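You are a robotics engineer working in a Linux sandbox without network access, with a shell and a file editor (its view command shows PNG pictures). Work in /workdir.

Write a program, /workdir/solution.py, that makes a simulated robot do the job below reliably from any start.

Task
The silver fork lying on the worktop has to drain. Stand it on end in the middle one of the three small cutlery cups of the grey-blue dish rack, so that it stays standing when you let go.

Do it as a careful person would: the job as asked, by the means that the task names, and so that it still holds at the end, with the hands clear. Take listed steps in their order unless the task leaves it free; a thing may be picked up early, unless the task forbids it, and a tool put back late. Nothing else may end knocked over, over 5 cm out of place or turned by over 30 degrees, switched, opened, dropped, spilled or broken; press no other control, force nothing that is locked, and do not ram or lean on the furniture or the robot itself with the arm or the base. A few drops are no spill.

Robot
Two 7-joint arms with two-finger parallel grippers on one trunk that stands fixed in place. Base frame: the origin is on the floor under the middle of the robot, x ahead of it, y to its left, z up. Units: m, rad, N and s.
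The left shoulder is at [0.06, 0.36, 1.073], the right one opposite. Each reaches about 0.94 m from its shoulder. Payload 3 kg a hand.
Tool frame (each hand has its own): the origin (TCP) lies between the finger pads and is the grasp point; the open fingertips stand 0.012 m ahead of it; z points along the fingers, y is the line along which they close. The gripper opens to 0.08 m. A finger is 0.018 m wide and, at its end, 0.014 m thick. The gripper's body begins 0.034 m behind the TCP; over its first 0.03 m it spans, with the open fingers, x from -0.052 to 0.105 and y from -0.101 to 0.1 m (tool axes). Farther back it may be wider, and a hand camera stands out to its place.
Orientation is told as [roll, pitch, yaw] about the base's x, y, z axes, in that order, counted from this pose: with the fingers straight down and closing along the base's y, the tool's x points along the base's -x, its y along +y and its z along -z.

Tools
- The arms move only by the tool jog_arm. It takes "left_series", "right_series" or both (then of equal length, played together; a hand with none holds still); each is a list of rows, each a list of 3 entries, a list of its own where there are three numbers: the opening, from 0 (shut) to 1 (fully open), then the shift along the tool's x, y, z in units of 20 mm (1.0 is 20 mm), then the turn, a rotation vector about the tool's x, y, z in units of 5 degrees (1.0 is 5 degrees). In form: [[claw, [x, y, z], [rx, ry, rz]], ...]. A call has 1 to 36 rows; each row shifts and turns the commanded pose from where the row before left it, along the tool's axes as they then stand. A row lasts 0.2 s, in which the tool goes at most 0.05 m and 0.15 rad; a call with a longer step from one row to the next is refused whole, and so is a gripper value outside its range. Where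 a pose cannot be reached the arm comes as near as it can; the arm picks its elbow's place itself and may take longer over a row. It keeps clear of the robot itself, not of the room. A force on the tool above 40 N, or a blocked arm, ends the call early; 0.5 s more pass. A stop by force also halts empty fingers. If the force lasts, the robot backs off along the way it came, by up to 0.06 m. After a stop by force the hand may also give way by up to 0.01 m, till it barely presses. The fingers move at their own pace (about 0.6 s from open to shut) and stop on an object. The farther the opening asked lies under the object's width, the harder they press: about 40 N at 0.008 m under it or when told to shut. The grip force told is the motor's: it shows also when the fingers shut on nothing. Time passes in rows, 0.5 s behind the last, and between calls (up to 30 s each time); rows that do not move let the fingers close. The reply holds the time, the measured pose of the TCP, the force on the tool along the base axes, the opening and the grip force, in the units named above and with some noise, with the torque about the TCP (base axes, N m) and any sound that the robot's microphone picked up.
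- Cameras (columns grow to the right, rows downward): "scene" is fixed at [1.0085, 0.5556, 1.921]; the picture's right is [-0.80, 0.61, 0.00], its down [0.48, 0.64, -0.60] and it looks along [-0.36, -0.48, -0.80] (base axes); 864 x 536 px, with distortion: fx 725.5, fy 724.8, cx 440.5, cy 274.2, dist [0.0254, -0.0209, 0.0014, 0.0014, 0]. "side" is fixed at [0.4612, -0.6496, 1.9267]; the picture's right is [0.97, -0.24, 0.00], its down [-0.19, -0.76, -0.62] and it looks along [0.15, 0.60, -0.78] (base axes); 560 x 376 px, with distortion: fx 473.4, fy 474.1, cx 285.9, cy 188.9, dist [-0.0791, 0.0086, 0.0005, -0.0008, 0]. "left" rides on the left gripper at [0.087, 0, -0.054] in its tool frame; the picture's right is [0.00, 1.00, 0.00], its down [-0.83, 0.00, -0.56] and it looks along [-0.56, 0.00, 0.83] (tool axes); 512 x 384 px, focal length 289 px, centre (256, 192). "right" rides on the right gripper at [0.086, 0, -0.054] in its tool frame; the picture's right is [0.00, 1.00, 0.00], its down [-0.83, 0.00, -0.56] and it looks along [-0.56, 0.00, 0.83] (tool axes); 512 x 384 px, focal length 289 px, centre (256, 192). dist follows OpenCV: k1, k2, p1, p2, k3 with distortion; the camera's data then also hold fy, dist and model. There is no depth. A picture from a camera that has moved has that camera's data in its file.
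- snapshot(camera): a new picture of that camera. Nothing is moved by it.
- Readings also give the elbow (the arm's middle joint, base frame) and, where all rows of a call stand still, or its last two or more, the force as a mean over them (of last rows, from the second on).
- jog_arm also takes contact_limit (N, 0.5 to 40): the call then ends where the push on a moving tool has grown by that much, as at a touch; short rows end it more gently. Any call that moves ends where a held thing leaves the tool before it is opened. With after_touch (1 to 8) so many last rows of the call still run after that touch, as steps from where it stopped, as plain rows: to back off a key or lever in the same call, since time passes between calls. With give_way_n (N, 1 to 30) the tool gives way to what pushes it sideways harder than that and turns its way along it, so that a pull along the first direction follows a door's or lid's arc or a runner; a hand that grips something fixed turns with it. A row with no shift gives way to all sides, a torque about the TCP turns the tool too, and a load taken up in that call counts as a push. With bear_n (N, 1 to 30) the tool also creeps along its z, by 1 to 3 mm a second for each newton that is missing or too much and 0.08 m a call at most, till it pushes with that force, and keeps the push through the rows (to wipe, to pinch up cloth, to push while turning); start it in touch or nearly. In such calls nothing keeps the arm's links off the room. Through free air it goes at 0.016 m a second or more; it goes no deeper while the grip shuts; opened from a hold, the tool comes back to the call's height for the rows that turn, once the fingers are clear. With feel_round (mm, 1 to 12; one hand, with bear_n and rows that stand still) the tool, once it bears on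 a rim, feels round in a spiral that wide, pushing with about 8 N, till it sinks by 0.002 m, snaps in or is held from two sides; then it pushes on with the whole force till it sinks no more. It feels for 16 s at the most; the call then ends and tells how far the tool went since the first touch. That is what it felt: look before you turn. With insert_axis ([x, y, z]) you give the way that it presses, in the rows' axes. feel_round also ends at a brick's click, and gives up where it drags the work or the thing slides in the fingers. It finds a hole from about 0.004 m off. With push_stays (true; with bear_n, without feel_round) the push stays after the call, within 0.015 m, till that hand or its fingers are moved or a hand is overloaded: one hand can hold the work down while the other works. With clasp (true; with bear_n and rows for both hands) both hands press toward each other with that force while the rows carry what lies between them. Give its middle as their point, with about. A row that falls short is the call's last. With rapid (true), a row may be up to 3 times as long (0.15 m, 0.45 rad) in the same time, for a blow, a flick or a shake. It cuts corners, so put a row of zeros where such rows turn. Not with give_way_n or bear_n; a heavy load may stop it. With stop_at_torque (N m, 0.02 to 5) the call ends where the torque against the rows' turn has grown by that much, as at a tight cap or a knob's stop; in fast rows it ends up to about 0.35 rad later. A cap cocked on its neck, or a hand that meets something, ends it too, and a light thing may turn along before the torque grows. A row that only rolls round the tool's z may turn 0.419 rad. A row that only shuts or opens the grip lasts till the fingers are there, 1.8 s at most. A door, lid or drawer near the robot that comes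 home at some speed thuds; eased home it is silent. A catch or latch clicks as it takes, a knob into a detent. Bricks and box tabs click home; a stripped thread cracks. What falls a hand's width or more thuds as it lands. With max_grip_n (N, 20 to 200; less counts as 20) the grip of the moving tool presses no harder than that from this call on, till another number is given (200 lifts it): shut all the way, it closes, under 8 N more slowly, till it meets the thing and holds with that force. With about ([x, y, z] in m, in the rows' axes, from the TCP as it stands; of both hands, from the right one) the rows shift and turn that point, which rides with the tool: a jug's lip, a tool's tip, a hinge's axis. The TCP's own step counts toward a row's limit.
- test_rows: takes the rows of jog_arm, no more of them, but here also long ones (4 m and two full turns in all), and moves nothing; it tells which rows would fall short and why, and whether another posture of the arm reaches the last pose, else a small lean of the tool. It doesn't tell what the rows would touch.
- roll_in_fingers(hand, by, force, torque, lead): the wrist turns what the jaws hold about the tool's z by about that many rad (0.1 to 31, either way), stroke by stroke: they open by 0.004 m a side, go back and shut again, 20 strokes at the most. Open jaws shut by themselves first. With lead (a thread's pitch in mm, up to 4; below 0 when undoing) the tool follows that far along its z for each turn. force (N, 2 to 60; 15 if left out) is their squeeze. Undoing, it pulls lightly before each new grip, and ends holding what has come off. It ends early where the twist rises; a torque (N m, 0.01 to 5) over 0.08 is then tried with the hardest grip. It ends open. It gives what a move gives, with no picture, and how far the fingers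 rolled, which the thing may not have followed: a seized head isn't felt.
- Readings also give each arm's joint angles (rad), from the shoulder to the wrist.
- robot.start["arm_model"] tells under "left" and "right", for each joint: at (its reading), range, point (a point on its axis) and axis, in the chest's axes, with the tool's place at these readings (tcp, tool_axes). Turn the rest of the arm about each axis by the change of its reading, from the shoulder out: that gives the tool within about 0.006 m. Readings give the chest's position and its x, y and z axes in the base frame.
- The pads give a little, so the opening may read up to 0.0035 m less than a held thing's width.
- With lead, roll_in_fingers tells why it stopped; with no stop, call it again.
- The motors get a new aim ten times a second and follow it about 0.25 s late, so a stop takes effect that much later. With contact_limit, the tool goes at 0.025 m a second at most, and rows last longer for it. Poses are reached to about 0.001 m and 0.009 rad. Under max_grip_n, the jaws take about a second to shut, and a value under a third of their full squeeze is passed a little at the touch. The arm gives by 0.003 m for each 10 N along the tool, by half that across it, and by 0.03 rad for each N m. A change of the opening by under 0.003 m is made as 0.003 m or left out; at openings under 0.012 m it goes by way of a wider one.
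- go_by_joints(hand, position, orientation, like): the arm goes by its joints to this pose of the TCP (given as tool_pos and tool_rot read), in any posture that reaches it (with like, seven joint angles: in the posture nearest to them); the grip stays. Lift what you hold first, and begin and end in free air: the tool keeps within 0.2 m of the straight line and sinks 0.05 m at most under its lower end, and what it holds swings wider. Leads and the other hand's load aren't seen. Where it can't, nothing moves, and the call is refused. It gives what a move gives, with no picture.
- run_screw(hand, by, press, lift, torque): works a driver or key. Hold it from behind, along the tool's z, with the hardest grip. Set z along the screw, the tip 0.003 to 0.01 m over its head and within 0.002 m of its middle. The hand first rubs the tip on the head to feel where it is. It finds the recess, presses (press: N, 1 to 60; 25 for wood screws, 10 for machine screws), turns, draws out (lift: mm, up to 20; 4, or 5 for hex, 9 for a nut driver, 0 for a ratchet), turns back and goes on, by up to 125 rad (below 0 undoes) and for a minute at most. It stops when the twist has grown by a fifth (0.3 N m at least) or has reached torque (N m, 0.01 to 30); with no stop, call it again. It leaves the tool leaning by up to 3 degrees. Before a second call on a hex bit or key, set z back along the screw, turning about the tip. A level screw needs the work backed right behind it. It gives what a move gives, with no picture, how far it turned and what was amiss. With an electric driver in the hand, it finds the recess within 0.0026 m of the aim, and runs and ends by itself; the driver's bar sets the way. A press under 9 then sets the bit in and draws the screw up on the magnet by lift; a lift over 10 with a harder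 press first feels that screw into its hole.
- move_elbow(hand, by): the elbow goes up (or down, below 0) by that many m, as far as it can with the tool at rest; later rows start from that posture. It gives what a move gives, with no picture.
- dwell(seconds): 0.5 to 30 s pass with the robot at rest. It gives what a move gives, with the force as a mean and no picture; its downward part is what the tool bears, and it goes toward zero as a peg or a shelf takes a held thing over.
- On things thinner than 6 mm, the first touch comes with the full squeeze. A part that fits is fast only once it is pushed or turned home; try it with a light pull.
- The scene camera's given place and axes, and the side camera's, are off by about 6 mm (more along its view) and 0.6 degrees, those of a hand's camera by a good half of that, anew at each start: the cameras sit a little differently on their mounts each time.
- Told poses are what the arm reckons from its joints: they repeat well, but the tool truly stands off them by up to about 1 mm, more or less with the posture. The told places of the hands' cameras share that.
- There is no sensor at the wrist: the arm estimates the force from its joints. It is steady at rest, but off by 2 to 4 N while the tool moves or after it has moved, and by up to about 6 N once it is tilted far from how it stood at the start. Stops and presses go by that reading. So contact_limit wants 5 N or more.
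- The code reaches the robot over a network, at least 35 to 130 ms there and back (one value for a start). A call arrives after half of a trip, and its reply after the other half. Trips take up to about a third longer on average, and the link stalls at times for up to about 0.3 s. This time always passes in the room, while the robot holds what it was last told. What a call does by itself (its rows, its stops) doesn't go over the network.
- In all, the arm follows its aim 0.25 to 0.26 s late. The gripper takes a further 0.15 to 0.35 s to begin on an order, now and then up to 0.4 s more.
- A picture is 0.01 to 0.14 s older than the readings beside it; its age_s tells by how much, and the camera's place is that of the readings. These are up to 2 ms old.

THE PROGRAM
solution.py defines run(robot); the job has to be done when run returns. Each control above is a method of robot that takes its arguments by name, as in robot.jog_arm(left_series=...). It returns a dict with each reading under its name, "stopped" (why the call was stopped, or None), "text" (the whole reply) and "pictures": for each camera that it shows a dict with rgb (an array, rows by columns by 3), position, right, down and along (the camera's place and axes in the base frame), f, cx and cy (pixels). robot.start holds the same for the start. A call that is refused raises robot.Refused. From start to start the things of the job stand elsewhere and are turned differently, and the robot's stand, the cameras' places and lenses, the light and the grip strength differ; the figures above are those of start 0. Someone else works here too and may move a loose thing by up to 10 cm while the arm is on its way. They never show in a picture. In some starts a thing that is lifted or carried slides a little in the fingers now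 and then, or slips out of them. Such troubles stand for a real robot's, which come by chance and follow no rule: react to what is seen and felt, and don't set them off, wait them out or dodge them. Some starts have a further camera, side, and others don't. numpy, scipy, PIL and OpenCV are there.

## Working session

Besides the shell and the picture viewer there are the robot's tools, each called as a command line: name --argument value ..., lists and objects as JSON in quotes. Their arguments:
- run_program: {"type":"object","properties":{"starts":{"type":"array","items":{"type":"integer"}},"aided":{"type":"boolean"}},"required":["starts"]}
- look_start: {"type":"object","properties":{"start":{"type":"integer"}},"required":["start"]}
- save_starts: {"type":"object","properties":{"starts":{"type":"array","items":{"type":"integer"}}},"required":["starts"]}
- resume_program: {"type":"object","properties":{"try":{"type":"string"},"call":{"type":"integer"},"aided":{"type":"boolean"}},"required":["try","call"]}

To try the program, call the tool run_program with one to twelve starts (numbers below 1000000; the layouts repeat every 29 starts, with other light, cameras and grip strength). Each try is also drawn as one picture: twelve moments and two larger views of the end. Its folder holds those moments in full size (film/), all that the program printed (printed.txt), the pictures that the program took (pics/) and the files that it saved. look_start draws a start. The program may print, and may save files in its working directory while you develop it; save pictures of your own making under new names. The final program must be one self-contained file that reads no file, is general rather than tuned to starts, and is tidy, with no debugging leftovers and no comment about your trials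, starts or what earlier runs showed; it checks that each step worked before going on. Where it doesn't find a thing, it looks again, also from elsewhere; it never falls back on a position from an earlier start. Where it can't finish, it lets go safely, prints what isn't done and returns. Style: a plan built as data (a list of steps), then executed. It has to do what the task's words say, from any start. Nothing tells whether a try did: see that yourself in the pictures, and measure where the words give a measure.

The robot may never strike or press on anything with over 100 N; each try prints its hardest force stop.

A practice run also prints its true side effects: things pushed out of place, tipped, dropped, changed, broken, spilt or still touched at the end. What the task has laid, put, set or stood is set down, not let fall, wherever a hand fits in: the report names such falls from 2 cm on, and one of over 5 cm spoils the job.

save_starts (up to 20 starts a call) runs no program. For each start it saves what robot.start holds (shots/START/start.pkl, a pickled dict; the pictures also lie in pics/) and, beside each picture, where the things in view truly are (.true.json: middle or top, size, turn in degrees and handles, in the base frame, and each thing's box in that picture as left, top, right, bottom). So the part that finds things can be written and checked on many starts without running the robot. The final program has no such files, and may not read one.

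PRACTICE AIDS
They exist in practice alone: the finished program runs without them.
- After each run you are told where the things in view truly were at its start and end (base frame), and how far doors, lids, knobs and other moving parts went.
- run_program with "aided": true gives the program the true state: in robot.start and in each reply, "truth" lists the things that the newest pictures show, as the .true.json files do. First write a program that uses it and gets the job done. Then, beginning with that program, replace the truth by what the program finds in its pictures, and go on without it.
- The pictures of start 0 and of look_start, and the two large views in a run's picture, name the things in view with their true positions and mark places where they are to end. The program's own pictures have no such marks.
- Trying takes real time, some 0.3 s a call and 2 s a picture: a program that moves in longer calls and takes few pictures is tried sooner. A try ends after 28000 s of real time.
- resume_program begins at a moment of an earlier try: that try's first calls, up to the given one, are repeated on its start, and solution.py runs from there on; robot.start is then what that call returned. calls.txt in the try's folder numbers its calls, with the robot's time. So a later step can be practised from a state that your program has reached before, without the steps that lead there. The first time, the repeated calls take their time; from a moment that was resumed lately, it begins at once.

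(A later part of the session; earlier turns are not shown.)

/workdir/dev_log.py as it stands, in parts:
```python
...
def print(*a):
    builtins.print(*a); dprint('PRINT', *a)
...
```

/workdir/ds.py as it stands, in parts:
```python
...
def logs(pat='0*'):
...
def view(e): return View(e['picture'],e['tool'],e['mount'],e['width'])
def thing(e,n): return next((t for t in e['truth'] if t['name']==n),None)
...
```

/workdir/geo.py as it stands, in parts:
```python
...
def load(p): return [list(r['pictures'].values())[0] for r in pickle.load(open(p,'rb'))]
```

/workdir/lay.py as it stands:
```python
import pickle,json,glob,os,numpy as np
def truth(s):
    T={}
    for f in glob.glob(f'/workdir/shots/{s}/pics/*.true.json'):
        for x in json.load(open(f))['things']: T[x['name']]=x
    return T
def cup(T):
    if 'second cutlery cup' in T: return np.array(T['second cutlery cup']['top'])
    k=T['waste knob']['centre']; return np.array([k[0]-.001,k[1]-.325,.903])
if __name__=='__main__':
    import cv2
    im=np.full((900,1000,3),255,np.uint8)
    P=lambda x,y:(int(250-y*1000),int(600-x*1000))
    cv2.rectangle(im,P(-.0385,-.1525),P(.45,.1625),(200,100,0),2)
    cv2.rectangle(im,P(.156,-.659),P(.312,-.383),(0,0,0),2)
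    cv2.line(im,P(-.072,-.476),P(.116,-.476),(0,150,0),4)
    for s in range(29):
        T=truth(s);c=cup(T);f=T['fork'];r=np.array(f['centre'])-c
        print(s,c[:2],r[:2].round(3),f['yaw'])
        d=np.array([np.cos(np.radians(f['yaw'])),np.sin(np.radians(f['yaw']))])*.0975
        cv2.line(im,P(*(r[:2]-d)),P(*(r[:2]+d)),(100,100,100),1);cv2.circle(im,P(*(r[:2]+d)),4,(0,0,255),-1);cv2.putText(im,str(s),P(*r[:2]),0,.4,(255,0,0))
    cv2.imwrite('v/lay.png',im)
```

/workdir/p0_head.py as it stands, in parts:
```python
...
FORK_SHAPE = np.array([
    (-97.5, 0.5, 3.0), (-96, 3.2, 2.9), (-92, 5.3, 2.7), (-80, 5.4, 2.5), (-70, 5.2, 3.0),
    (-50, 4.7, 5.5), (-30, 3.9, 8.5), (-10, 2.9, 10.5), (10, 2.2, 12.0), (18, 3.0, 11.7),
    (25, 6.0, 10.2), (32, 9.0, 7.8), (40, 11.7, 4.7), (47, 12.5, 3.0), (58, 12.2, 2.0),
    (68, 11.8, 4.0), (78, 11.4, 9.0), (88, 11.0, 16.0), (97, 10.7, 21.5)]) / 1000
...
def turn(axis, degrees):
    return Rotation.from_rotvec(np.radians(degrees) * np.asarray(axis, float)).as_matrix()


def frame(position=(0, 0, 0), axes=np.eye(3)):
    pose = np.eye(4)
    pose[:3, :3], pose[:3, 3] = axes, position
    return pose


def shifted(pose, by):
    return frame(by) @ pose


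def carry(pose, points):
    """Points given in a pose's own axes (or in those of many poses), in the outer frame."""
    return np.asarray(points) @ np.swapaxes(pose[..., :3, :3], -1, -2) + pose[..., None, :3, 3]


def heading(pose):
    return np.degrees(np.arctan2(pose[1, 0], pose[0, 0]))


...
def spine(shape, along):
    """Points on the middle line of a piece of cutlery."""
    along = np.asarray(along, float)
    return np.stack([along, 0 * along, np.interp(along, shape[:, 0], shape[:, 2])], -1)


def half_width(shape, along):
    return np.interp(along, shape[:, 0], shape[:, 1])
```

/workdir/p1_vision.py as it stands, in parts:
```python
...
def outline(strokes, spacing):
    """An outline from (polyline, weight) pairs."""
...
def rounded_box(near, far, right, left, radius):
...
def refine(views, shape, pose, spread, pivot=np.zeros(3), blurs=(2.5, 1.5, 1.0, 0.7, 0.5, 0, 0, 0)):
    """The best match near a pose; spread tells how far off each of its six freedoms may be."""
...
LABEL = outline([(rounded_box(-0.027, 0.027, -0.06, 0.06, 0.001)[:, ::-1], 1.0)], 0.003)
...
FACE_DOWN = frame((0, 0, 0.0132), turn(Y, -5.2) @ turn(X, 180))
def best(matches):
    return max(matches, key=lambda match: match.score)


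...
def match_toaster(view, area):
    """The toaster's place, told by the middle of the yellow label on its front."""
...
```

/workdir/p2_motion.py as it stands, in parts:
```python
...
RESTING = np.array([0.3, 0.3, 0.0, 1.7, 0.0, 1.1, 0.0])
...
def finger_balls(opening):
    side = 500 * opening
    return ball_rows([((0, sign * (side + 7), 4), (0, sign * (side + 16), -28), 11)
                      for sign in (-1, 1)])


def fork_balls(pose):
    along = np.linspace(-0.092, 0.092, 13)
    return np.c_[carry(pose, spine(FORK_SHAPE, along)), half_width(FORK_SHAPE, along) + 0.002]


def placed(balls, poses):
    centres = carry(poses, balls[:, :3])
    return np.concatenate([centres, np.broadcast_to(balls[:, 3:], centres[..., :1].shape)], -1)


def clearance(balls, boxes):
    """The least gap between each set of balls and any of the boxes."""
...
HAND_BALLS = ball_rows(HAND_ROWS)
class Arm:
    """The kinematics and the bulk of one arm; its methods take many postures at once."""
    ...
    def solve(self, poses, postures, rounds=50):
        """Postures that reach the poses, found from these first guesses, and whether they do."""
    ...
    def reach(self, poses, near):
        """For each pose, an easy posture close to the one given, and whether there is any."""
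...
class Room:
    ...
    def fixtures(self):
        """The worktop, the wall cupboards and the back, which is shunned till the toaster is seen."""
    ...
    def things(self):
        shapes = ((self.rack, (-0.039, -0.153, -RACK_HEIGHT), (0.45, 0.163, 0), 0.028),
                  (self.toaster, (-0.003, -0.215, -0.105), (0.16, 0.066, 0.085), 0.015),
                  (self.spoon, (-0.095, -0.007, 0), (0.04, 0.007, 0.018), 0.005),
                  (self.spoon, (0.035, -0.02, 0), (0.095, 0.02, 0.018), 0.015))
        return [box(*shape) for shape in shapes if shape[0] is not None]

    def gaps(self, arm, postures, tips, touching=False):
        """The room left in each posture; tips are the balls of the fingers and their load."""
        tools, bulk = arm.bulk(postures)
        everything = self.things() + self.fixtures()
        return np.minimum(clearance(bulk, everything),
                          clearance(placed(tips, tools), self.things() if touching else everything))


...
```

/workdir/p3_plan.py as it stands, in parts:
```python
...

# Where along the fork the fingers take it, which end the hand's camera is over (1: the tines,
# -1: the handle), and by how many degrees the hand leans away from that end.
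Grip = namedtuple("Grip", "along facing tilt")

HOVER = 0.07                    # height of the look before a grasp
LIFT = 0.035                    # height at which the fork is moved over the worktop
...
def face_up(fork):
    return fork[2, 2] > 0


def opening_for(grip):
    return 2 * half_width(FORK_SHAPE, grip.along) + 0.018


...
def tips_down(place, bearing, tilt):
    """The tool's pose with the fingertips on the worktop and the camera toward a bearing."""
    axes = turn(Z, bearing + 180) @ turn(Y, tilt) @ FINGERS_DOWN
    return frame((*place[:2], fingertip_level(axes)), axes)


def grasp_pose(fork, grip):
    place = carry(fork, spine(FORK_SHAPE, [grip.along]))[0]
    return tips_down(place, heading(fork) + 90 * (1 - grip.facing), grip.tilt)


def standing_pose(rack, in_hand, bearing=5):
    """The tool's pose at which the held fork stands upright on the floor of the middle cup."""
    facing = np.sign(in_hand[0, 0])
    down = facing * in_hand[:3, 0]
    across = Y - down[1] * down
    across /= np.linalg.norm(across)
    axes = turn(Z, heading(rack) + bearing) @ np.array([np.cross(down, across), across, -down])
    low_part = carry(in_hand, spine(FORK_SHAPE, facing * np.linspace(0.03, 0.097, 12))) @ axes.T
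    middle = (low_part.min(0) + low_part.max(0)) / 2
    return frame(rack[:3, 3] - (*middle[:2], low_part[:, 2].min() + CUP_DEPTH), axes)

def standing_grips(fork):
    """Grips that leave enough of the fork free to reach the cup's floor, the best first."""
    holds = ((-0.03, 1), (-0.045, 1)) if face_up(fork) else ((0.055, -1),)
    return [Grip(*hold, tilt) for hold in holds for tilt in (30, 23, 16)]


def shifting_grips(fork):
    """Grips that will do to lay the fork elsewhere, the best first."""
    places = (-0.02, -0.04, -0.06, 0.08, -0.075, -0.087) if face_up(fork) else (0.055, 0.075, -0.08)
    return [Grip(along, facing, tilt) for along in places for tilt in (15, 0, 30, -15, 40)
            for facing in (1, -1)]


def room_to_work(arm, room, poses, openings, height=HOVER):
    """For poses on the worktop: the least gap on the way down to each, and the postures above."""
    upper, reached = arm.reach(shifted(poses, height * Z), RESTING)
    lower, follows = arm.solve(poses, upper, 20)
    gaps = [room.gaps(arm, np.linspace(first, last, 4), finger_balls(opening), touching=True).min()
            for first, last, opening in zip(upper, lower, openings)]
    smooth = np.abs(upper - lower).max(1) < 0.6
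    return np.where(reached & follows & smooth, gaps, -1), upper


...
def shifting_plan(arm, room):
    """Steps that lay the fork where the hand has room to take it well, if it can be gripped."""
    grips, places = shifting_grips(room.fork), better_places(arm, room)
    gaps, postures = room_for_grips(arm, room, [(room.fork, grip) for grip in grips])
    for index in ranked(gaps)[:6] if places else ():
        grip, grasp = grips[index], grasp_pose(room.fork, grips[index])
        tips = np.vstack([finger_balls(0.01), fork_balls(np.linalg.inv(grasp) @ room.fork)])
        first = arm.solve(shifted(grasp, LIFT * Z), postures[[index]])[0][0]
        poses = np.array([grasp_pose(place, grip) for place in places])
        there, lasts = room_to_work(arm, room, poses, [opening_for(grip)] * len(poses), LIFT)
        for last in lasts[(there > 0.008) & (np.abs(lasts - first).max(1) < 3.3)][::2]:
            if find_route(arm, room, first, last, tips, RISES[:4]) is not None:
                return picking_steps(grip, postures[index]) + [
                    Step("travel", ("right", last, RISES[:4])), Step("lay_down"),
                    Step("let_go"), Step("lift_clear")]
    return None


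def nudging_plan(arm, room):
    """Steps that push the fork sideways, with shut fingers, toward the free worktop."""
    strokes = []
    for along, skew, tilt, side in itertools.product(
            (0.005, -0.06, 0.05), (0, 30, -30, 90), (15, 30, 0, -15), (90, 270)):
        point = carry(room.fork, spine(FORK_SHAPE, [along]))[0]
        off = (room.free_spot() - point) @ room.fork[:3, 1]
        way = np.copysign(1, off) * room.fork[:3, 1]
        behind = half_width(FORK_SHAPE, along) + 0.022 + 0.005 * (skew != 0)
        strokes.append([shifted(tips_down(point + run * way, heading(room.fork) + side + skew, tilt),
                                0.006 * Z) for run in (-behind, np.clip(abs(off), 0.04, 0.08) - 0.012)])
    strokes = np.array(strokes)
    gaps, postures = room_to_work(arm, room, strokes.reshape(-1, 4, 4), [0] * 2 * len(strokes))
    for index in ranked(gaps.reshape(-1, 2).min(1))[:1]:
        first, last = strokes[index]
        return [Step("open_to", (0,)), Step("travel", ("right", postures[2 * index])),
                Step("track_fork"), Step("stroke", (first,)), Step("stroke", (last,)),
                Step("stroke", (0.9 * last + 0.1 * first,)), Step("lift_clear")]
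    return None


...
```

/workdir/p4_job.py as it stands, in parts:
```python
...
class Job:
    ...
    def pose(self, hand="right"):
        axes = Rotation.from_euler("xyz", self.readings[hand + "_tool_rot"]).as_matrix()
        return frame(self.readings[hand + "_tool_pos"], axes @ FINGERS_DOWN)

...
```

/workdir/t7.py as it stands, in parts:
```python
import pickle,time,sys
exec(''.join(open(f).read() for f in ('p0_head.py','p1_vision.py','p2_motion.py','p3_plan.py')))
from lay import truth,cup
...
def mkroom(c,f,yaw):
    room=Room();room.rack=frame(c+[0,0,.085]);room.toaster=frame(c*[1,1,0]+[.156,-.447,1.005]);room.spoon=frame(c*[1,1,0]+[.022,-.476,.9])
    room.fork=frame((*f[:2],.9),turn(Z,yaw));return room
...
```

View /workdir/v/a.png

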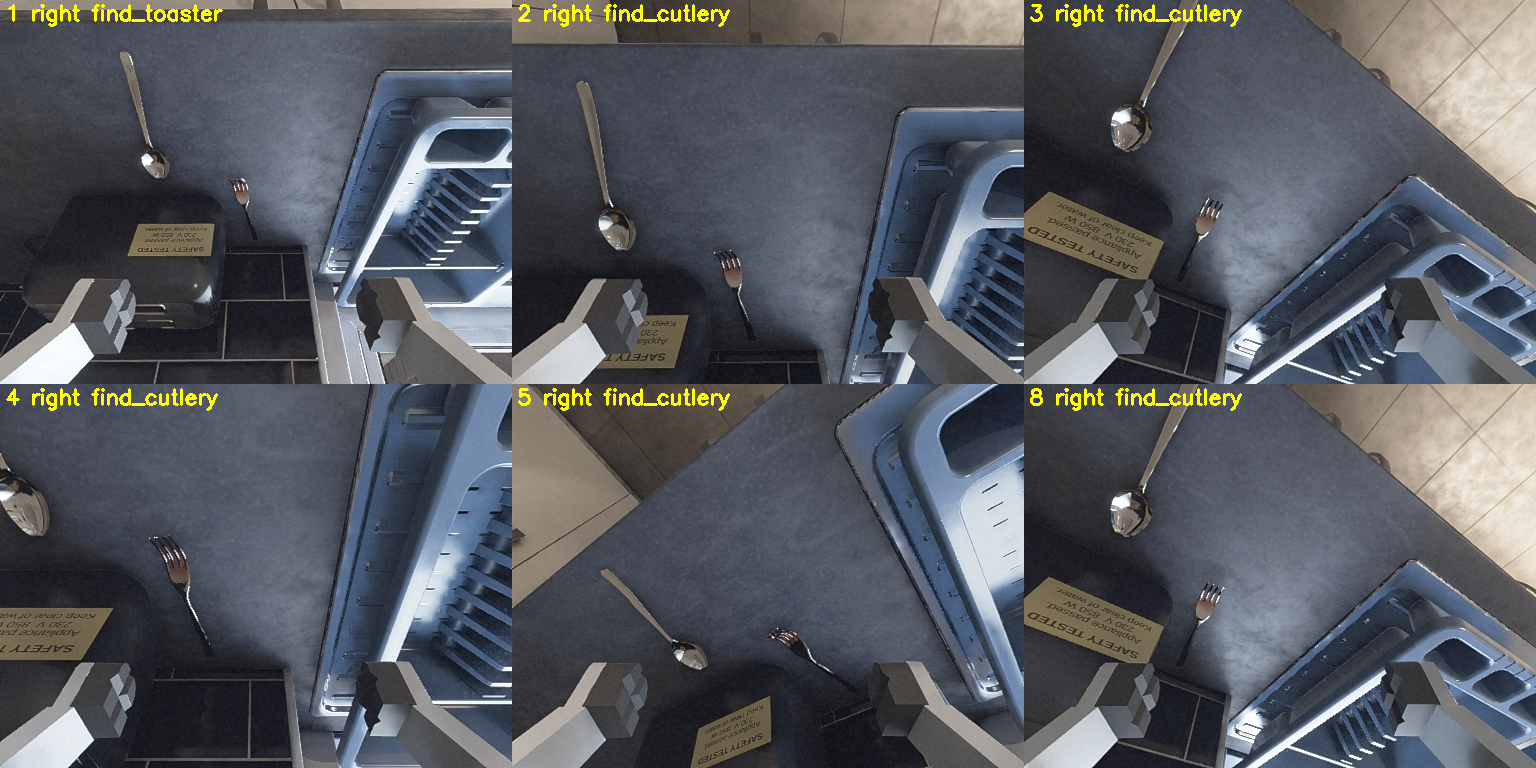

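```bash
cd /workdir && cat > t14.py <<'E'
exec(open('t7.py').read().split("if __name__")[0])
for s in (27,15,25,7,17,0,9,8):
    d=pickle.load(open(f'shots/{s}/start.pkl','rb'));T=truth(s);c=cup(T)
    arm=Arm(d,'right');room=mkroom(c,c+[0,-.3,0],90)
    print('start',s,c)
    for g in standing_grips(room.fork)+[Grip(.055,-1,30),Grip(-.03,1,38)]:
        F=room.fork if g.facing>0 else room.fork@FACE_DOWN
        ih=np.linalg.inv(grasp_pose(F,g))@F;S=standing_pose(room.rack,ih);H=shifted(S,.11*Z)
        qh,ok=arm.reach(H[None],RESTING);qs,ok2=arm.solve(S,qh,50)
        tools,bulk=arm.bulk(qs)
        gs=[clearance(bulk[0][:,None],[b]) for b in room.things()+room.fixtures()]
        i=np.unravel_index(np.argmin(gs),np.shape(gs))
        print('  ',tuple(g),qh[0],qs[0],ok,ok2,'gap %.1f'%(room.gaps(arm,qs,finger_balls(.03))[0]*1e3),i,len(HAND_BALLS))
print(arm.low,arm.high)
E
python t14.py; cat > t15.py <<'E'
from ds import *
for n,L in logs():
    for e in L:
        if e['action'] in('find_toaster','survey'):
            t=thing(e,'toaster');x,y=e['room']['rack'][:2,3]
            if t:
                m=match_toaster(view(e),(x+.05,x+.33,y-.7,y-.2));print(n,'%.2f'%m.score,(m.pose[:2,3]-t['centre'][:2])*1e3,'%.1f'%heading(m.pose),t.get('size'),t['centre'])
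            break
E
python t15.py
```

```text
start 27 [0.65 0.18 0.9 ]
   (-0.03, 1, 30) [ 1.04  0.47 -0.29  1.53 -1.09  0.57  1.53] [ 1.4   0.73 -0.8   1.61 -0.9   0.3   1.65] [ True] [ True] gap 29.0 (np.int64(0), np.int64(42)) 54
   (-0.03, 1, 23) [ 1.03  0.47 -0.27  1.55 -1.35  0.58  1.74] [ 0.86  0.58 -0.07  1.58 -1.64  0.64  1.96] [ True] [False] gap 28.1 (np.int64(0), np.int64(42)) 54
   (-0.03, 1, 16) [ 0.87  0.46 -0.06  1.56 -1.65  0.69  1.94] [ 0.12  0.83  0.96  1.64 -2.23  1.14  1.96] [ True] [False] gap 20.5 (np.int64(0), np.int64(42)) 54
   (-0.045, 1, 30) [ 1.01  0.45 -0.25  1.52 -1.08  0.59  1.49] [ 1.29  0.65 -0.65  1.6  -1.03  0.37  1.68] [ True] [ True] gap 37.0 (np.int64(0), np.int64(42)) 54
   (-0.045, 1, 23) [ 1.    0.45 -0.24  1.54 -1.33  0.6   1.71] [ 0.89  0.56 -0.11  1.58 -1.6   0.62  1.96] [ True] [False] gap 29.2 (np.int64(0), np.int64(42)) 54
   (-0.045, 1, 16) [ 0.88  0.44 -0.07  1.55 -1.62  0.69  1.9 ] [ 0.19  0.75  0.86  1.63 -2.15  1.07  1.96] [ True] [False] gap 20.4 (np.int64(0), np.int64(42)) 54
   (0.055, -1, 30) [ 0.96  0.45 -0.19  1.48 -0.92  0.64  1.33] [ 1.2   0.6  -0.53  1.58 -0.89  0.42  1.49] [ True] [ True] gap 45.0 (np.int64(0), np.int64(42)) 54
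   (-0.03, 1, 38) [ 0.91  0.47 -0.14  1.49 -0.9   0.64  1.32] [ 1.18  0.63 -0.51  1.58 -0.82  0.41  1.45] [ True] [ True] gap 28.5 (np.int64(0), np.int64(42)) 54
start 15 [0.65 0.23 0.9 ]
   (-0.03, 1, 30) [ 1.12  0.61 -0.36  1.34 -0.93  0.62  1.43] [ 1.44  0.88 -0.85  1.45 -0.57  0.34  1.44] [ True] [ True] gap 29.0 (np.int64(0), np.int64(42)) 54
   (-0.03, 1, 23) [ 1.17  0.62 -0.43  1.37 -1.12  0.58  1.63] [ 1.58  1.03 -1.08  1.49 -0.47  0.24  1.51] [ True] [ True] gap 29.4 (np.int64(0), np.int64(42)) 54
   (-0.03, 1, 16) [ 1.13  0.61 -0.36  1.38 -1.4   0.63  1.84] [ 0.94  0.71 -0.09  1.41 -1.7   0.74  1.96] [ True] [False] gap 19.6 (np.int64(0), np.int64(42)) 54
   (-0.045, 1, 30) [ 1.09  0.6  -0.32  1.32 -0.93  0.64  1.41] [ 1.39  0.82 -0.77  1.44 -0.67  0.39  1.47] [ True] [ True] gap 37.0 (np.int64(0), np.int64(42)) 54
   (-0.045, 1, 23) [ 1.14  0.6  -0.38  1.36 -1.13  0.61  1.6 ] [ 1.51  0.93 -0.97  1.47 -0.69  0.3   1.62] [ True] [ True] gap 29.5 (np.int64(0), np.int64(42)) 54
   (-0.045, 1, 16) [ 1.72  1.16 -1.38  1.48  0.18  0.26  1.01] [ 1.72  1.35 -1.35  1.53  0.25  0.17  1.12] [ True] [ True] gap 20.8 (np.int64(0), np.int64(42)) 54
   (0.055, -1, 30) [ 1.03  0.6  -0.24  1.27 -0.8   0.71  1.26] [ 1.24  0.74 -0.56  1.4  -0.69  0.49  1.37] [ True] [ True] gap 45.0 (np.int64(0), np.int64(42)) 54
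   (-0.03, 1, 38) [ 1.04  0.62 -0.26  1.28 -0.74  0.7   1.24] [ 1.25  0.77 -0.57  1.4  -0.6   0.47  1.32] [ True] [ True] gap 28.5 (np.int64(0), np.int64(42)) 54
start 25 [0.65 0.13 0.9 ]
   (-0.03, 1, 30) [ 0.91  0.35 -0.19  1.69 -1.24  0.53  1.6 ] [ 0.89  0.48 -0.18  1.71 -1.49  0.49  1.92] [ True] [ True] gap 29.0 (np.int64(0), np.int64(42)) 54
   (-0.03, 1, 23) [ 0.83  0.35 -0.09  1.7  -1.51  0.58  1.83] [ 0.19  0.58  0.69  1.75 -1.97  0.87  1.96] [ True] [False] gap 28.0 (np.int64(0), np.int64(42)) 54
   (-0.03, 1, 16) [ 1.84  1.17 -1.41  1.81  0.71  0.05  0.5 ] [ 1.79  1.32 -1.28  1.81  0.81 -0.07  0.56] [ True] [ True] gap 20.8 (np.int64(0), np.int64(42)) 54
   (-0.045, 1, 30) [ 0.88  0.33 -0.16  1.68 -1.21  0.55  1.56] [ 0.89  0.46 -0.18  1.72 -1.46  0.49  1.87] [ True] [ True] gap 37.0 (np.int64(0), np.int64(42)) 54
   (-0.045, 1, 23) [ 0.82  0.33 -0.08  1.69 -1.48  0.59  1.78] [ 0.32  0.51  0.54  1.74 -1.89  0.79  1.96] [ True] [False] gap 28.8 (np.int64(0), np.int64(42)) 54
   (-0.045, 1, 16) [ 0.46  0.35  0.36  1.71 -1.8   0.74  1.96] [-0.16  0.9   1.22  1.82 -2.35  1.22  1.93] [ True] [ True] gap 20.8 (np.int64(0), np.int64(42)) 54
   (0.055, -1, 30) [ 0.8   0.33 -0.07  1.64 -1.04  0.6   1.38] [ 0.98  0.46 -0.3   1.71 -1.18  0.44  1.64] [ True] [ True] gap 45.0 (np.int64(0), np.int64(42)) 54
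   (-0.03, 1, 38) [ 0.82  0.35 -0.09  1.66 -0.98  0.58  1.36] [ 1.06  0.51 -0.41  1.72 -1.06  0.38  1.58] [ True] [ True] gap 28.5 (np.int64(0), np.int64(42)) 54
start 7 [0.7  0.18 0.9 ]
   (-0.03, 1, 30) [ 1.08  0.62 -0.45  1.38 -0.86  0.49  1.35] [ 1.39  0.92 -0.92  1.49 -0.37  0.21  1.26] [ True] [ True] gap 29.0 (np.int64(0), np.int64(42)) 54
   (-0.03, 1, 23) [ 1.19  0.65 -0.61  1.4  -1.01  0.42  1.56] [ 1.53  1.12 -1.15  1.54 -0.06  0.1   1.18] [ True] [ True] gap 29.4 (np.int64(0), np.int64(42)) 54
   (-0.03, 1, 16) [ 1.21  0.66 -0.64  1.4  -1.29  0.42  1.83] [ 1.59  1.29 -1.29  1.55  0.04  0.03  1.24] [ True] [ True] gap 20.8 (np.int64(0), np.int64(42)) 54
   (-0.045, 1, 30) [ 1.04  0.6  -0.4   1.36 -0.86  0.52  1.33] [ 1.36  0.86 -0.87  1.48 -0.49  0.25  1.31] [ True] [ True] gap 37.0 (np.int64(0), np.int64(42)) 54
   (-0.045, 1, 23) [ 1.14  0.62 -0.54  1.39 -1.04  0.45  1.54] [ 1.52  1.06 -1.13  1.53 -0.21  0.12  1.26] [ True] [ True] gap 29.5 (np.int64(0), np.int64(42)) 54
   (-0.045, 1, 16) [ 1.15  0.62 -0.55  1.39 -1.31  0.46  1.8 ] [ 1.52  1.1  -1.2   1.5  -0.68  0.1   1.76] [ True] [ True] gap 20.8 (np.int64(0), np.int64(42)) 54
   (0.055, -1, 30) [ 0.96  0.59 -0.29  1.3  -0.74  0.61  1.18] [ 1.18  0.75 -0.61  1.43 -0.61  0.38  1.27] [ True] [ True] gap 45.0 (np.int64(0), np.int64(42)) 54
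   (-0.03, 1, 38) [ 0.97  0.61 -0.3   1.32 -0.69  0.6   1.15] [ 1.17  0.78 -0.6   1.43 -0.53  0.37  1.21] [ True] [ True] gap 28.5 (np.int64(0), np.int64(42)) 54
start 17 [0.75 0.23 0.9 ]
   (-0.03, 1, 30) [ 0.96  0.96 -0.41  0.81 -0.55  0.65  1.09] [ 1.08  1.09 -0.65  0.97 -0.42  0.45  1.21] [ True] [ True] gap 29.0 (np.int64(0), np.int64(42)) 54
   (-0.03, 1, 23) [ 1.04  0.96 -0.56  0.91 -0.64  0.53  1.25] [ 1.21  1.17 -0.9   1.03 -0.33  0.34  1.3 ] [ True] [ True] gap 29.4 (np.int64(0), np.int64(42)) 54
   (-0.03, 1, 16) [ 1.14  1.01 -0.78  0.97 -0.66  0.42  1.41] [ 1.31  1.33 -1.17  1.06 -0.13  0.25  1.35] [ True] [ True] gap 20.8 (np.int64(0), np.int64(42)) 54
   (-0.045, 1, 30) [ 0.94  0.97 -0.39  0.77 -0.55  0.68  1.06] [ 1.07  1.06 -0.62  0.96 -0.44  0.47  1.19] [ True] [ True] gap 37.0 (np.int64(0), np.int64(42)) 54
   (-0.045, 1, 23) [ 1.02  0.95 -0.53  0.88 -0.65  0.55  1.23] [ 1.19  1.14 -0.87  1.02 -0.38  0.36  1.3 ] [ True] [ True] gap 29.5 (np.int64(0), np.int64(42)) 54
   (-0.045, 1, 16) [ 1.11  0.98 -0.72  0.94 -0.7   0.45  1.4 ] [ 1.3   1.29 -1.14  1.06 -0.18  0.26  1.35] [ True] [ True] gap 20.8 (np.int64(0), np.int64(42)) 54
   (0.055, -1, 30) [ 0.92  1.12 -0.51  0.47 -0.21  0.87  0.85] [ 1.03  1.06 -0.55  0.88 -0.32  0.58  1.04] [ True] [ True] gap 45.0 (np.int64(0), np.int64(42)) 54
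   (-0.03, 1, 38) [ 0.88  1.1  -0.33  0.49 -0.36  0.88  0.88] [ 0.98  1.07 -0.45  0.86 -0.38  0.6   1.05] [ True] [ True] gap 28.5 (np.int64(0), np.int64(42)) 54
start 0 [0.75 0.18 0.9 ]
   (-0.03, 1, 30) [ 1.01  0.77 -0.48  1.16 -0.64  0.48  1.17] [ 1.21  1.   -0.82  1.27 -0.31  0.27  1.16] [ True] [ True] gap 29.0 (np.int64(0), np.int64(42)) 54
   (-0.03, 1, 23) [ 1.14  0.82 -0.7   1.22 -0.68  0.36  1.32] [ 1.35  1.17 -1.07  1.32 -0.05  0.15  1.13] [ True] [ True] gap 29.4 (np.int64(0), np.int64(42)) 54
   (-0.03, 1, 16) [ 1.04  0.78 -0.54  1.2  -1.17  0.41  1.69] [ 1.41  1.29 -1.22  1.34 -0.06  0.08  1.29] [ True] [ True] gap 20.8 (np.int64(0), np.int64(42)) 54
   (-0.045, 1, 30) [ 0.98  0.76 -0.44  1.14 -0.65  0.51  1.15] [ 1.19  0.96 -0.78  1.26 -0.37  0.29  1.17] [ True] [ True] gap 37.0 (np.int64(0), np.int64(42)) 54
   (-0.045, 1, 23) [ 1.1   0.79 -0.64  1.19 -0.72  0.4   1.32] [ 1.34  1.12 -1.05  1.31 -0.13  0.17  1.16] [ True] [ True] gap 29.5 (np.int64(0), np.int64(42)) 54
   (-0.045, 1, 16) [ 1.26  0.9  -0.93  1.24 -0.68  0.27  1.45] [ 1.42  1.31 -1.25  1.34  0.14  0.09  1.12] [ True] [ True] gap 20.8 (np.int64(0), np.int64(42)) 54
   (0.055, -1, 30) [ 0.91  0.76 -0.32  1.06 -0.56  0.63  1.01] [ 1.06  0.88 -0.56  1.21 -0.45  0.41  1.11] [ True] [ True] gap 45.0 (np.int64(0), np.int64(42)) 54
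   (-0.03, 1, 38) [ 0.9   0.77 -0.31  1.07 -0.52  0.63  0.99] [ 1.04  0.9  -0.53  1.2  -0.41  0.42  1.07] [ True] [ True] gap 28.5 (np.int64(0), np.int64(42)) 54
start 9 [0.7  0.13 0.9 ]
   (-0.03, 1, 30) [ 1.03  0.49 -0.43  1.55 -1.    0.43  1.44] [ 1.45  0.87 -1.    1.67 -0.39  0.09  1.26] [ True] [ True] gap 29.0 (np.int64(0), np.int64(42)) 54
   (-0.03, 1, 23) [ 1.08  0.5  -0.5   1.55 -1.27  0.4   1.7 ] [ 1.21  0.71 -0.7   1.56 -1.4   0.28  1.96] [ True] [False] gap 28.0 (np.int64(0), np.int64(42)) 54
   (-0.03, 1, 16) [ 0.61  0.46  0.13  1.56 -1.76  0.64  1.94] [-0.06  0.92  1.07  1.65 -2.35  1.1   1.93] [ True] [ True] gap 20.8 (np.int64(0), np.int64(42)) 54
   (-0.045, 1, 30) [ 0.98  0.47 -0.37  1.53 -1.01  0.46  1.41] [ 1.39  0.79 -0.94  1.65 -0.61  0.14  1.39] [ True] [ True] gap 37.0 (np.int64(0), np.int64(42)) 54
   (-0.045, 1, 23) [ 1.03  0.48 -0.43  1.54 -1.27  0.43  1.66] [ 0.96  0.6  -0.34  1.56 -1.57  0.44  1.96] [ True] [False] gap 29.0 (np.int64(0), np.int64(42)) 54
   (-0.045, 1, 16) [ 0.66  0.45  0.06  1.54 -1.71  0.62  1.91] [-0.03  0.85  1.02  1.64 -2.29  1.05  1.94] [ True] [ True] gap 20.8 (np.int64(0), np.int64(42)) 54
   (0.055, -1, 30) [ 0.84  0.45 -0.18  1.49 -0.89  0.55  1.25] [ 1.11  0.62 -0.56  1.59 -0.84  0.32  1.4 ] [ True] [ True] gap 45.0 (np.int64(0), np.int64(42)) 54
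   (-0.03, 1, 38) [ 0.84  0.48 -0.19  1.5  -0.84  0.54  1.22] [ 1.13  0.66 -0.58  1.6  -0.72  0.29  1.32] [ True] [ True] gap 28.5 (np.int64(0), np.int64(42)) 54
start 8 [0.7  0.23 0.9 ]
   (-0.03, 1, 30) [ 1.08  0.76 -0.43  1.15 -0.73  0.59  1.27] [ 1.29  0.98 -0.8   1.26 -0.43  0.36  1.29] [ True] [ True] gap 29.0 (np.int64(0), np.int64(42)) 54
   (-0.03, 1, 23) [ 1.17  0.78 -0.59  1.2  -0.84  0.5   1.44] [ 1.44  1.14 -1.07  1.31 -0.22  0.25  1.3 ] [ True] [ True] gap 29.4 (np.int64(0), np.int64(42)) 54
   (-0.03, 1, 16) [ 1.28  0.84 -0.77  1.22 -0.94  0.43  1.63] [ 1.53  1.33 -1.27  1.34  0.01  0.18  1.29] [ True] [ True] gap 20.8 (np.int64(0), np.int64(42)) 54
   (-0.045, 1, 30) [ 1.05  0.75 -0.39  1.12 -0.74  0.62  1.25] [ 1.27  0.94 -0.75  1.25 -0.49  0.39  1.3 ] [ True] [ True] gap 37.0 (np.int64(0), np.int64(42)) 54
   (-0.045, 1, 23) [ 1.14  0.76 -0.54  1.18 -0.86  0.53  1.42] [ 1.42  1.09 -1.03  1.3  -0.31  0.27  1.34] [ True] [ True] gap 29.5 (np.int64(0), np.int64(42)) 54
   (-0.045, 1, 16) [ 1.23  0.8  -0.69  1.2  -0.99  0.46  1.62] [ 1.52  1.28 -1.25  1.34 -0.06  0.19  1.32] [ True] [ True] gap 20.8 (np.int64(0), np.int64(42)) 54
   (0.055, -1, 30) [ 0.99  0.76 -0.3   1.04 -0.64  0.72  1.11] [ 1.14  0.87 -0.55  1.2  -0.53  0.5   1.22] [ True] [ True] gap 45.0 (np.int64(0), np.int64(42)) 54
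   (-0.03, 1, 38) [ 0.99  0.77 -0.29  1.05 -0.59  0.71  1.09] [ 1.13  0.9  -0.53  1.19 -0.47  0.5   1.18] [ True] [ True] gap 28.5 (np.int64(0), np.int64(42)) 54
[-2.86 -1.73 -2.86  0.1  -2.86 -0.58 -3.65] [2.86 1.73 2.86 3.04 2.86 3.12 2.08]
008_start13 0.88 [-82.6  73.5] 1.4 [0.276, 0.156, 0.186] [0.932, -0.345, 0.993]
009_start32 0.91 [-83.2  73.6] 1.3 [0.276, 0.156, 0.186] [0.882, -0.295, 0.993]
009_start34 0.92 [-75.6  73.1] 0.2 [0.276, 0.156, 0.186] [0.882, -0.345, 0.993]
009_start37 0.85 [-80.1  72.3] 0.8 [0.276, 0.156, 0.186] [0.932, -0.295, 0.993]
```

```bash
cd /workdir && cat > t14.py <<'E'
exec(open('t7.py').read().split("if __name__")[0])
for bearing in (5,15,20,25,30):
  for tilt in (8,16,23,30,38,46):
    R=[]
    for s in (27,15,25,7,17,0,9,8):
        d=pickle.load(open(f'shots/{s}/start.pkl','rb'));T=truth(s);c=cup(T)
        arm=Arm(d,'right');room=mkroom(c,c+[0,-.3,0],90)
        g=Grip(-.03,1,tilt);F=room.fork
        ih=np.linalg.inv(grasp_pose(F,g))@F;S=standing_pose(room.rack,ih,bearing);H=shifted(S,.11*Z)
        qh,ok=arm.reach(H[None],RESTING);qs,ok2=arm.solve(S,qh,20)
        R.append((ok[0]&ok2[0],room.gaps(arm,qs,finger_balls(.03))[0]*1e3,np.abs(qs-qh).max(),qs[0,5],qs[0,6]))
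    R=np.array(R);print(bearing,tilt,'ok',R[:,0].sum(),'gap',R[:,1].min().round(1),'dq',R[:,2].max().round(2),'q6min',R[:,3].min().round(2),'q7max',R[:,4].max().round(2))
E
python t14.py; sed -i "s/t=thing(e,'toaster');/t=dict(centre=np.r_[np.round((e['room']['rack'][:2,3]-(.648,.126))\/.05)*.05+(.648,.126)+(.234,-.521),0]);/" t15.py; python t15.py
```

```text
5 8 ok 4.0 gap 8.2 dq 0.55 q6min 0.0 q7max 1.96
5 16 ok 4.0 gap 19.0 dq 0.54 q6min -0.07 q7max 1.96
5 23 ok 5.0 gap 26.6 dq 0.31 q6min 0.19 q7max 1.96
5 30 ok 8.0 gap 29.0 dq 0.31 q6min 0.25 q7max 1.92
5 38 ok 8.0 gap 28.5 dq 0.36 q6min 0.37 q7max 1.62
5 46 ok 7.0 gap 28.1 dq 0.22 q6min 0.46 q7max 1.34
15 8 ok 5.0 gap 4.4 dq 0.54 q6min 0.65 q7max 1.96
15 16 ok 3.0 gap 15.5 dq 0.53 q6min 0.11 q7max 1.96
15 23 ok 4.0 gap 24.1 dq 0.61 q6min 0.07 q7max 1.96
15 30 ok 8.0 gap 29.0 dq 0.43 q6min 0.05 q7max 1.95
15 38 ok 8.0 gap 28.5 dq 0.34 q6min 0.15 q7max 1.53
15 46 ok 7.0 gap 28.1 dq 0.38 q6min 0.31 q7max 1.15
20 8 ok 5.0 gap 4.3 dq 0.58 q6min 0.66 q7max 1.96
20 16 ok 6.0 gap 14.6 dq 0.54 q6min 0.28 q7max 1.96
20 23 ok 4.0 gap 20.9 dq 0.66 q6min -0.14 q7max 1.96
20 30 ok 8.0 gap 29.0 dq 0.5 q6min -0.17 q7max 1.95
20 38 ok 8.0 gap 28.5 dq 0.36 q6min 0.05 q7max 1.42
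20 46 ok 8.0 gap 28.1 dq 0.36 q6min 0.23 q7max 1.01
25 8 ok 3.0 gap 2.6 dq 0.46 q6min 0.29 q7max 1.96
25 16 ok 8.0 gap 13.2 dq 0.55 q6min -0.18 q7max 1.93
25 23 ok 7.0 gap 20.1 dq 0.56 q6min -0.28 q7max 1.96
25 30 ok 8.0 gap 27.5 dq 0.41 q6min -0.29 q7max 1.57
25 38 ok 8.0 gap 28.5 dq 0.36 q6min -0.03 q7max 1.17
25 46 ok 8.0 gap 28.1 dq 0.27 q6min 0.16 q7max 0.83
30 8 ok 1.0 gap -2.6 dq 0.42 q6min 0.4 q7max 1.96
30 16 ok 8.0 gap 9.7 dq 0.53 q6min -0.26 q7max 1.82
30 23 ok 8.0 gap 17.3 dq 0.58 q6min -0.44 q7max 1.87
30 30 ok 8.0 gap 23.4 dq 0.25 q6min -0.33 q7max 0.84
30 38 ok 8.0 gap 28.5 dq 0.3 q6min -0.12 q7max 0.83
30 46 ok 8.0 gap 28.1 dq 0.26 q6min 0.1 q7max 0.65
008_start13 0.88 [-82.6  73.5] 1.4 None [ 0.9 -0.3  0. ]
008_start2 0.86 [-81.3  75.8] 1.4 None [ 0.9 -0.3  0. ]
008_start4 0.87 [-76.7  74.3] -0.0 None [ 0.9 -0.3  0. ]
009_start32 0.91 [-83.2  73.6] 1.3 None [ 0.9 -0.3  0. ]
009_start34 0.92 [-75.6  73.1] 0.2 None [ 0.9 -0.3  0. ]
009_start37 0.85 [-80.1  72.3] 0.8 None [ 0.9 -0.3  0. ]
009_start38 0.84 [-85.9  73.7] 0.5 None [ 0.9 -0.4  0. ]
009_start40 0.88 [-82.1  75. ] 1.7 None [ 0.9 -0.3  0. ]
009_start45 0.80 [-78.1  76.1] 0.0 None [ 0.9 -0.3  0. ]
009_start49 0.86 [-83.3  74.6] 0.0 None [ 0.9 -0.3  0. ]
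009_start55 0.90 [-81.9  73.8] 1.1 None [ 0.9 -0.4  0. ]
012_start0 0.85 [-83.2  74.8] 0.8 None [ 1.  -0.3  0. ]
012_start15 0.88 [-83.5  73.2] -0.2 None [ 0.9 -0.3  0. ]
012_start27 0.85 [-84.3  74.9] 0.4 None [ 0.9 -0.3  0. ]
012_start7 0.86 [-82.8  73.6] 0.9 None [ 0.9 -0.3  0. ]
```

```bash
cd /workdir && cat > t15.py <<'E'
from ds import *
for n,L in logs():
    for e in L:
        if e['action'] in('find_toaster','survey'):
            t=np.round((e['room']['rack'][:2,3]-(.648,.126))/.05)*.05+(.648,.126)+(.234,-.521);x,y=e['room']['rack'][:2,3]
            v=view(e);m=match_toaster(v,(x+.05,x+.33,y-.7,y-.2));txt=''
            for hw,hh in ((.06,.027),):
                LB=outline([(rounded_box(-hh, hh, -hw, hw, 0.001)[:, ::-1], 1.0)], 0.003)
                ray=m.pose[:3,3]-v.eye;ray/=np.linalg.norm(ray)
                ms=[refine([v],LB,shifted(m.pose,ray*k),(.001,.001,.001,0,0,.02),blurs=(.7,.5,0,0,0)) for k in np.arange(-.012,.0121,.004)]
                b=best(ms);txt+=' | %.2f %s z %.1f h %.1f'%(b.score,(b.pose[:2,3]-t)*1e3,b.pose[2,3]*1e3,heading(b.pose))
            b=refine([v],LABEL,m.pose,(.005,.003,.003,0,0,.03));txt+=' | %.2f %s z %.1f h %.1f'%(b.score,(b.pose[:2,3]-t)*1e3,b.pose[2,3]*1e3,heading(b.pose))
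            print(n,'%.2f'%m.score,(m.pose[:2,3]-t)*1e3,'%.1f'%heading(m.pose),txt)
            break
E
python t15.py
```

```text
008_start13 0.88 [-82.6  73.5] 1.4  | 0.88 [-82.7  73.6] z 1004.9 h 1.2 | 0.88 [-82.5  73.6] z 1004.8 h 1.0
008_start2 0.86 [-81.3  75.8] 1.4  | 0.86 [-84.3  76.9] z 1007.2 h 1.4 | 0.86 [-82.4  76.1] z 1005.8 h 1.4
008_start4 0.87 [-76.7  74.3] -0.0  | 0.88 [-79.7  75.4] z 1007.2 h -0.0 | 0.88 [-79.5  75.3] z 1007.0 h -0.0
009_start32 0.91 [-83.2  73.6] 1.3  | 0.91 [-83.2  73.7] z 1005.0 h 1.3 | 0.91 [-83.6  73.8] z 1005.3 h 1.3
009_start34 0.92 [-75.6  73.1] 0.2  | 0.92 [-75.8  73.1] z 1005.1 h 0.2 | 0.92 [-75.8  73.3] z 1005.2 h 0.2
009_start37 0.85 [-80.1  72.3] 0.8  | 0.87 [-86.6  74.3] z 1009.4 h 1.6 | 0.86 [-83.1  73. ] z 1006.9 h 1.6
009_start38 0.84 [-85.9  73.7] 0.5  | 0.85 [-89.1  74.6] z 1007.3 h 0.6 | 0.85 [-87.9  74.2] z 1006.5 h 1.0
009_start40 0.88 [-82.1  75. ] 1.7  | 0.89 [-85.3  76.1] z 1007.1 h 1.4 | 0.89 [-82.8  75.3] z 1005.4 h 1.4
009_start45 0.80 [-78.1  76.1] 0.0  | 0.81 [-81.2  76.9] z 1007.1 h 0.3 | 0.81 [-79.6  76.4] z 1006.0 h 0.1
009_start49 0.86 [-83.3  74.6] 0.0  | 0.86 [-83.3  74.6] z 1005.0 h 0.0 | 0.86 [-83.   74.5] z 1004.8 h 0.0
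009_start55 0.90 [-81.9  73.8] 1.1  | 0.90 [-84.9  75.3] z 1007.1 h 0.7 | 0.90 [-82.5  74.3] z 1005.5 h 0.8
012_start0 0.85 [-83.2  74.8] 0.8  | 0.86 [-86.4  76.1] z 1007.1 h 0.5 | 0.86 [-84.5  75.4] z 1005.7 h 0.0
012_start15 0.88 [-83.5  73.2] -0.2  | 0.88 [-83.5  73.1] z 1004.9 h -0.2 | 0.88 [-82.9  72.9] z 1004.6 h -0.3
012_start27 0.85 [-84.3  74.9] 0.4  | 0.85 [-81.1  73.8] z 1002.8 h -0.0 | 0.85 [-83.8  74.7] z 1004.6 h 0.4
012_start7 0.86 [-82.8  73.6] 0.9  | 0.86 [-82.7  73.6] z 1004.9 h 0.6 | 0.86 [-82.5  73.6] z 1004.8 h 0.6
```

```bash
cd /workdir && python - <<'E'
s=open('p3_plan.py').read()
s=s.replace('''# Where along the fork the fingers take it, which end the hand's camera is over (1: the tines,
# -1: the handle), and by how many degrees the hand leans away from that end.
Grip = namedtuple("Grip", "along facing tilt")
''','''# Where along the fork the fingers take it, which end the hand's camera is over (1: the tines,
# -1: the handle), by how many degrees the hand leans away from that end, and by how many it
# stands askew, so that the fork swings into line as the fingers shut.
Grip = namedtuple("Grip", "along facing tilt skew", defaults=[0])
''')
s=s.replace('''    return 2 * half_width(FORK_SHAPE, grip.along) + 0.018
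''','''    return 2 * half_width(FORK_SHAPE, grip.along) + 0.018 + 0.0004 * abs(grip.skew)
''')
s=s.replace('''def grasp_pose(fork, grip):
    place = carry(fork, spine(FORK_SHAPE, [grip.along]))[0]
    return tips_down(place, heading(fork) + 90 * (1 - grip.facing), grip.tilt)
''','''def grasp_pose(fork, grip):
    place = carry(fork, spine(FORK_SHAPE, [grip.along]))[0]
    return tips_down(place, heading(fork) + 90 * (1 - grip.facing) + grip.skew, grip.tilt)


def swung(fork, grip):
    """The fork's pose once the fingers have shut on it."""
    pivot = frame(carry(fork, spine(FORK_SHAPE, [grip.along]))[0])
    return pivot @ frame(axes=turn(Z, grip.skew)) @ np.linalg.inv(pivot) @ fork


def held_pose(fork, grip):
    """The same in the tool frame."""
    return np.linalg.inv(grasp_pose(fork, grip)) @ swung(fork, grip)
''')
s=s.replace("for tilt in (30, 23, 16)]","for tilt in (30, 37, 25)]")
s=s.replace('''def shifting_grips(fork):
    """Grips that will do to lay the fork elsewhere, the best first."""
    places = (-0.02, -0.04, -0.06, 0.08, -0.075, -0.087) if face_up(fork) else (0.055, 0.075, -0.08)
    return [Grip(along, facing, tilt) for along in places for tilt in (15, 0, 30, -15, 40)
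            for facing in (1, -1)]
''','''def shifting_grips(room):
    """Grips that will do to lay the fork elsewhere, the best first."""
    fork = room.fork
    places = (-0.02, -0.04, -0.06, 0.08, -0.075, -0.087) if face_up(fork) else (0.055, 0.075, -0.08)
    grips = [Grip(along, facing, tilt, skew) for skew in (0, 15, -15, 30, -30) for along in places
             for tilt in (15, 0, 30, -15, 40) for facing in (1, -1)]
    return [grip for grip in grips
            if not grip.skew or clearance(fork_balls(swung(fork, grip)), room.things()) > 0.004]
''')
s=s.replace("shifting_grips(room.fork), better_places","shifting_grips(room), better_places")
s=s.replace("fork_balls(np.linalg.inv(grasp) @ room.fork)","fork_balls(held_pose(room.fork, grip))")
s=s.replace("poses = np.array([grasp_pose(place, grip) for place in places])","poses = np.array([grasp_pose(place, grip._replace(skew=0)) for place in places])")
s=s.replace('''(0.005, -0.06, 0.05), (0, 30, -30, 90), (15, 30, 0, -15), (90, 270)):''','''(0.005, -0.04, 0.05, -0.08), (0, 30, -30, 60, -60, 90), (15, 30, 0, 40, -15), (90, 270)):''')
s=s.replace('''    upper, reached = arm.reach(shifted(poses, height * Z), RESTING)
    lower, follows = arm.solve(poses, upper, 20)
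    gaps = [room.gaps(arm, np.linspace(first, last, 4), finger_balls(opening), touching=True).min()
            for first, last, opening in zip(upper, lower, openings)]
    smooth = np.abs(upper - lower).max(1) < 0.6
    return np.where(reached & follows & smooth, gaps, -1), upper
''','''    gaps, upper = np.full(len(poses), -1.0), np.zeros((len(poses), 7))
    roomy = np.flatnonzero(clearance(placed(HAND_BALLS, poses), room.things()) > 0)
    if len(roomy):
        upper[roomy], reached = arm.reach(shifted(poses[roomy], height * Z), RESTING)
        lower, follows = arm.solve(poses[roomy], upper[roomy], 20)
        for index, last in itertools.compress(zip(roomy, lower), reached & follows):
            if np.abs(upper[index] - last).max() < 0.6:
                gaps[index] = room.gaps(arm, np.linspace(upper[index], last, 4),
                                        finger_balls(openings[index]), touching=True).min()
    return gaps, upper
''')
open('p3_plan.py','w').write(s)
s=open('p2_motion.py').read()
s=s.replace("(-0.003, -0.215, -0.105), (0.16, 0.066, 0.085), 0.015)","(0, -0.215, -0.105), (0.162, 0.065, 0.085), 0.015)")
open('p2_motion.py','w').write(s)
E
sed -i 's/\[.156,-.447,1.005\]/[.152,-.4465,1.005]/' t7.py; python t7.py | cut -c1-170; (python t12.py 1 200 & python t12.py 2 200; wait)
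```

```text
0 91.0 direct (-0.03, 1, 30, 0) [19.06] [ 0.24  0.47 -0.05  1.7   0.66  0.99  1.37] [ 1.01  0.77 -0.48  1.16 -0.64  0.48  1.17] [ 0.18  0.21 -0.29  0.1   0.24 -0.21  0.04
1 124.0 direct (-0.03, 1, 30, 0) [19.06] [0.25 0.44 0.11 1.71 0.5  1.18 1.1 ] [ 1.12  0.61 -0.36  1.34 -0.93  0.62  1.43] [ 0.26  0.22 -0.4   0.1   0.22 -0.24  0.08] [ Tr
2 176.0 direct (-0.03, 1, 25, 0) [20.69] [ 0.2   0.7  -0.03  1.22  0.12  1.65  0.23] [ 1.23  0.67 -0.68  1.41 -0.86  0.4   1.45] [ 0.26  0.39 -0.41  0.12  0.66 -0.27 -0.2
{'direct': 111, 'shift': 85, 'nudge': 2, 'none': 2}
{'shift': 93, 'direct': 97, 'nudge': 3, 'none': 7}Traceback (most recent call last):
  File "/workdir/t7.py", line 24, in <module>
    P=arm.forward(p[7].arguments[1][None])[0][0];ih=np.linalg.inv(grasp_pose(room.fork,g))@room.fork;F=P@ih;txt=f'to {F[:2,3]-c[:2]} {heading(F):.0f}'
                  ~~~~~~~~~~~~~~^^^
IndexError: tuple index out of range
```

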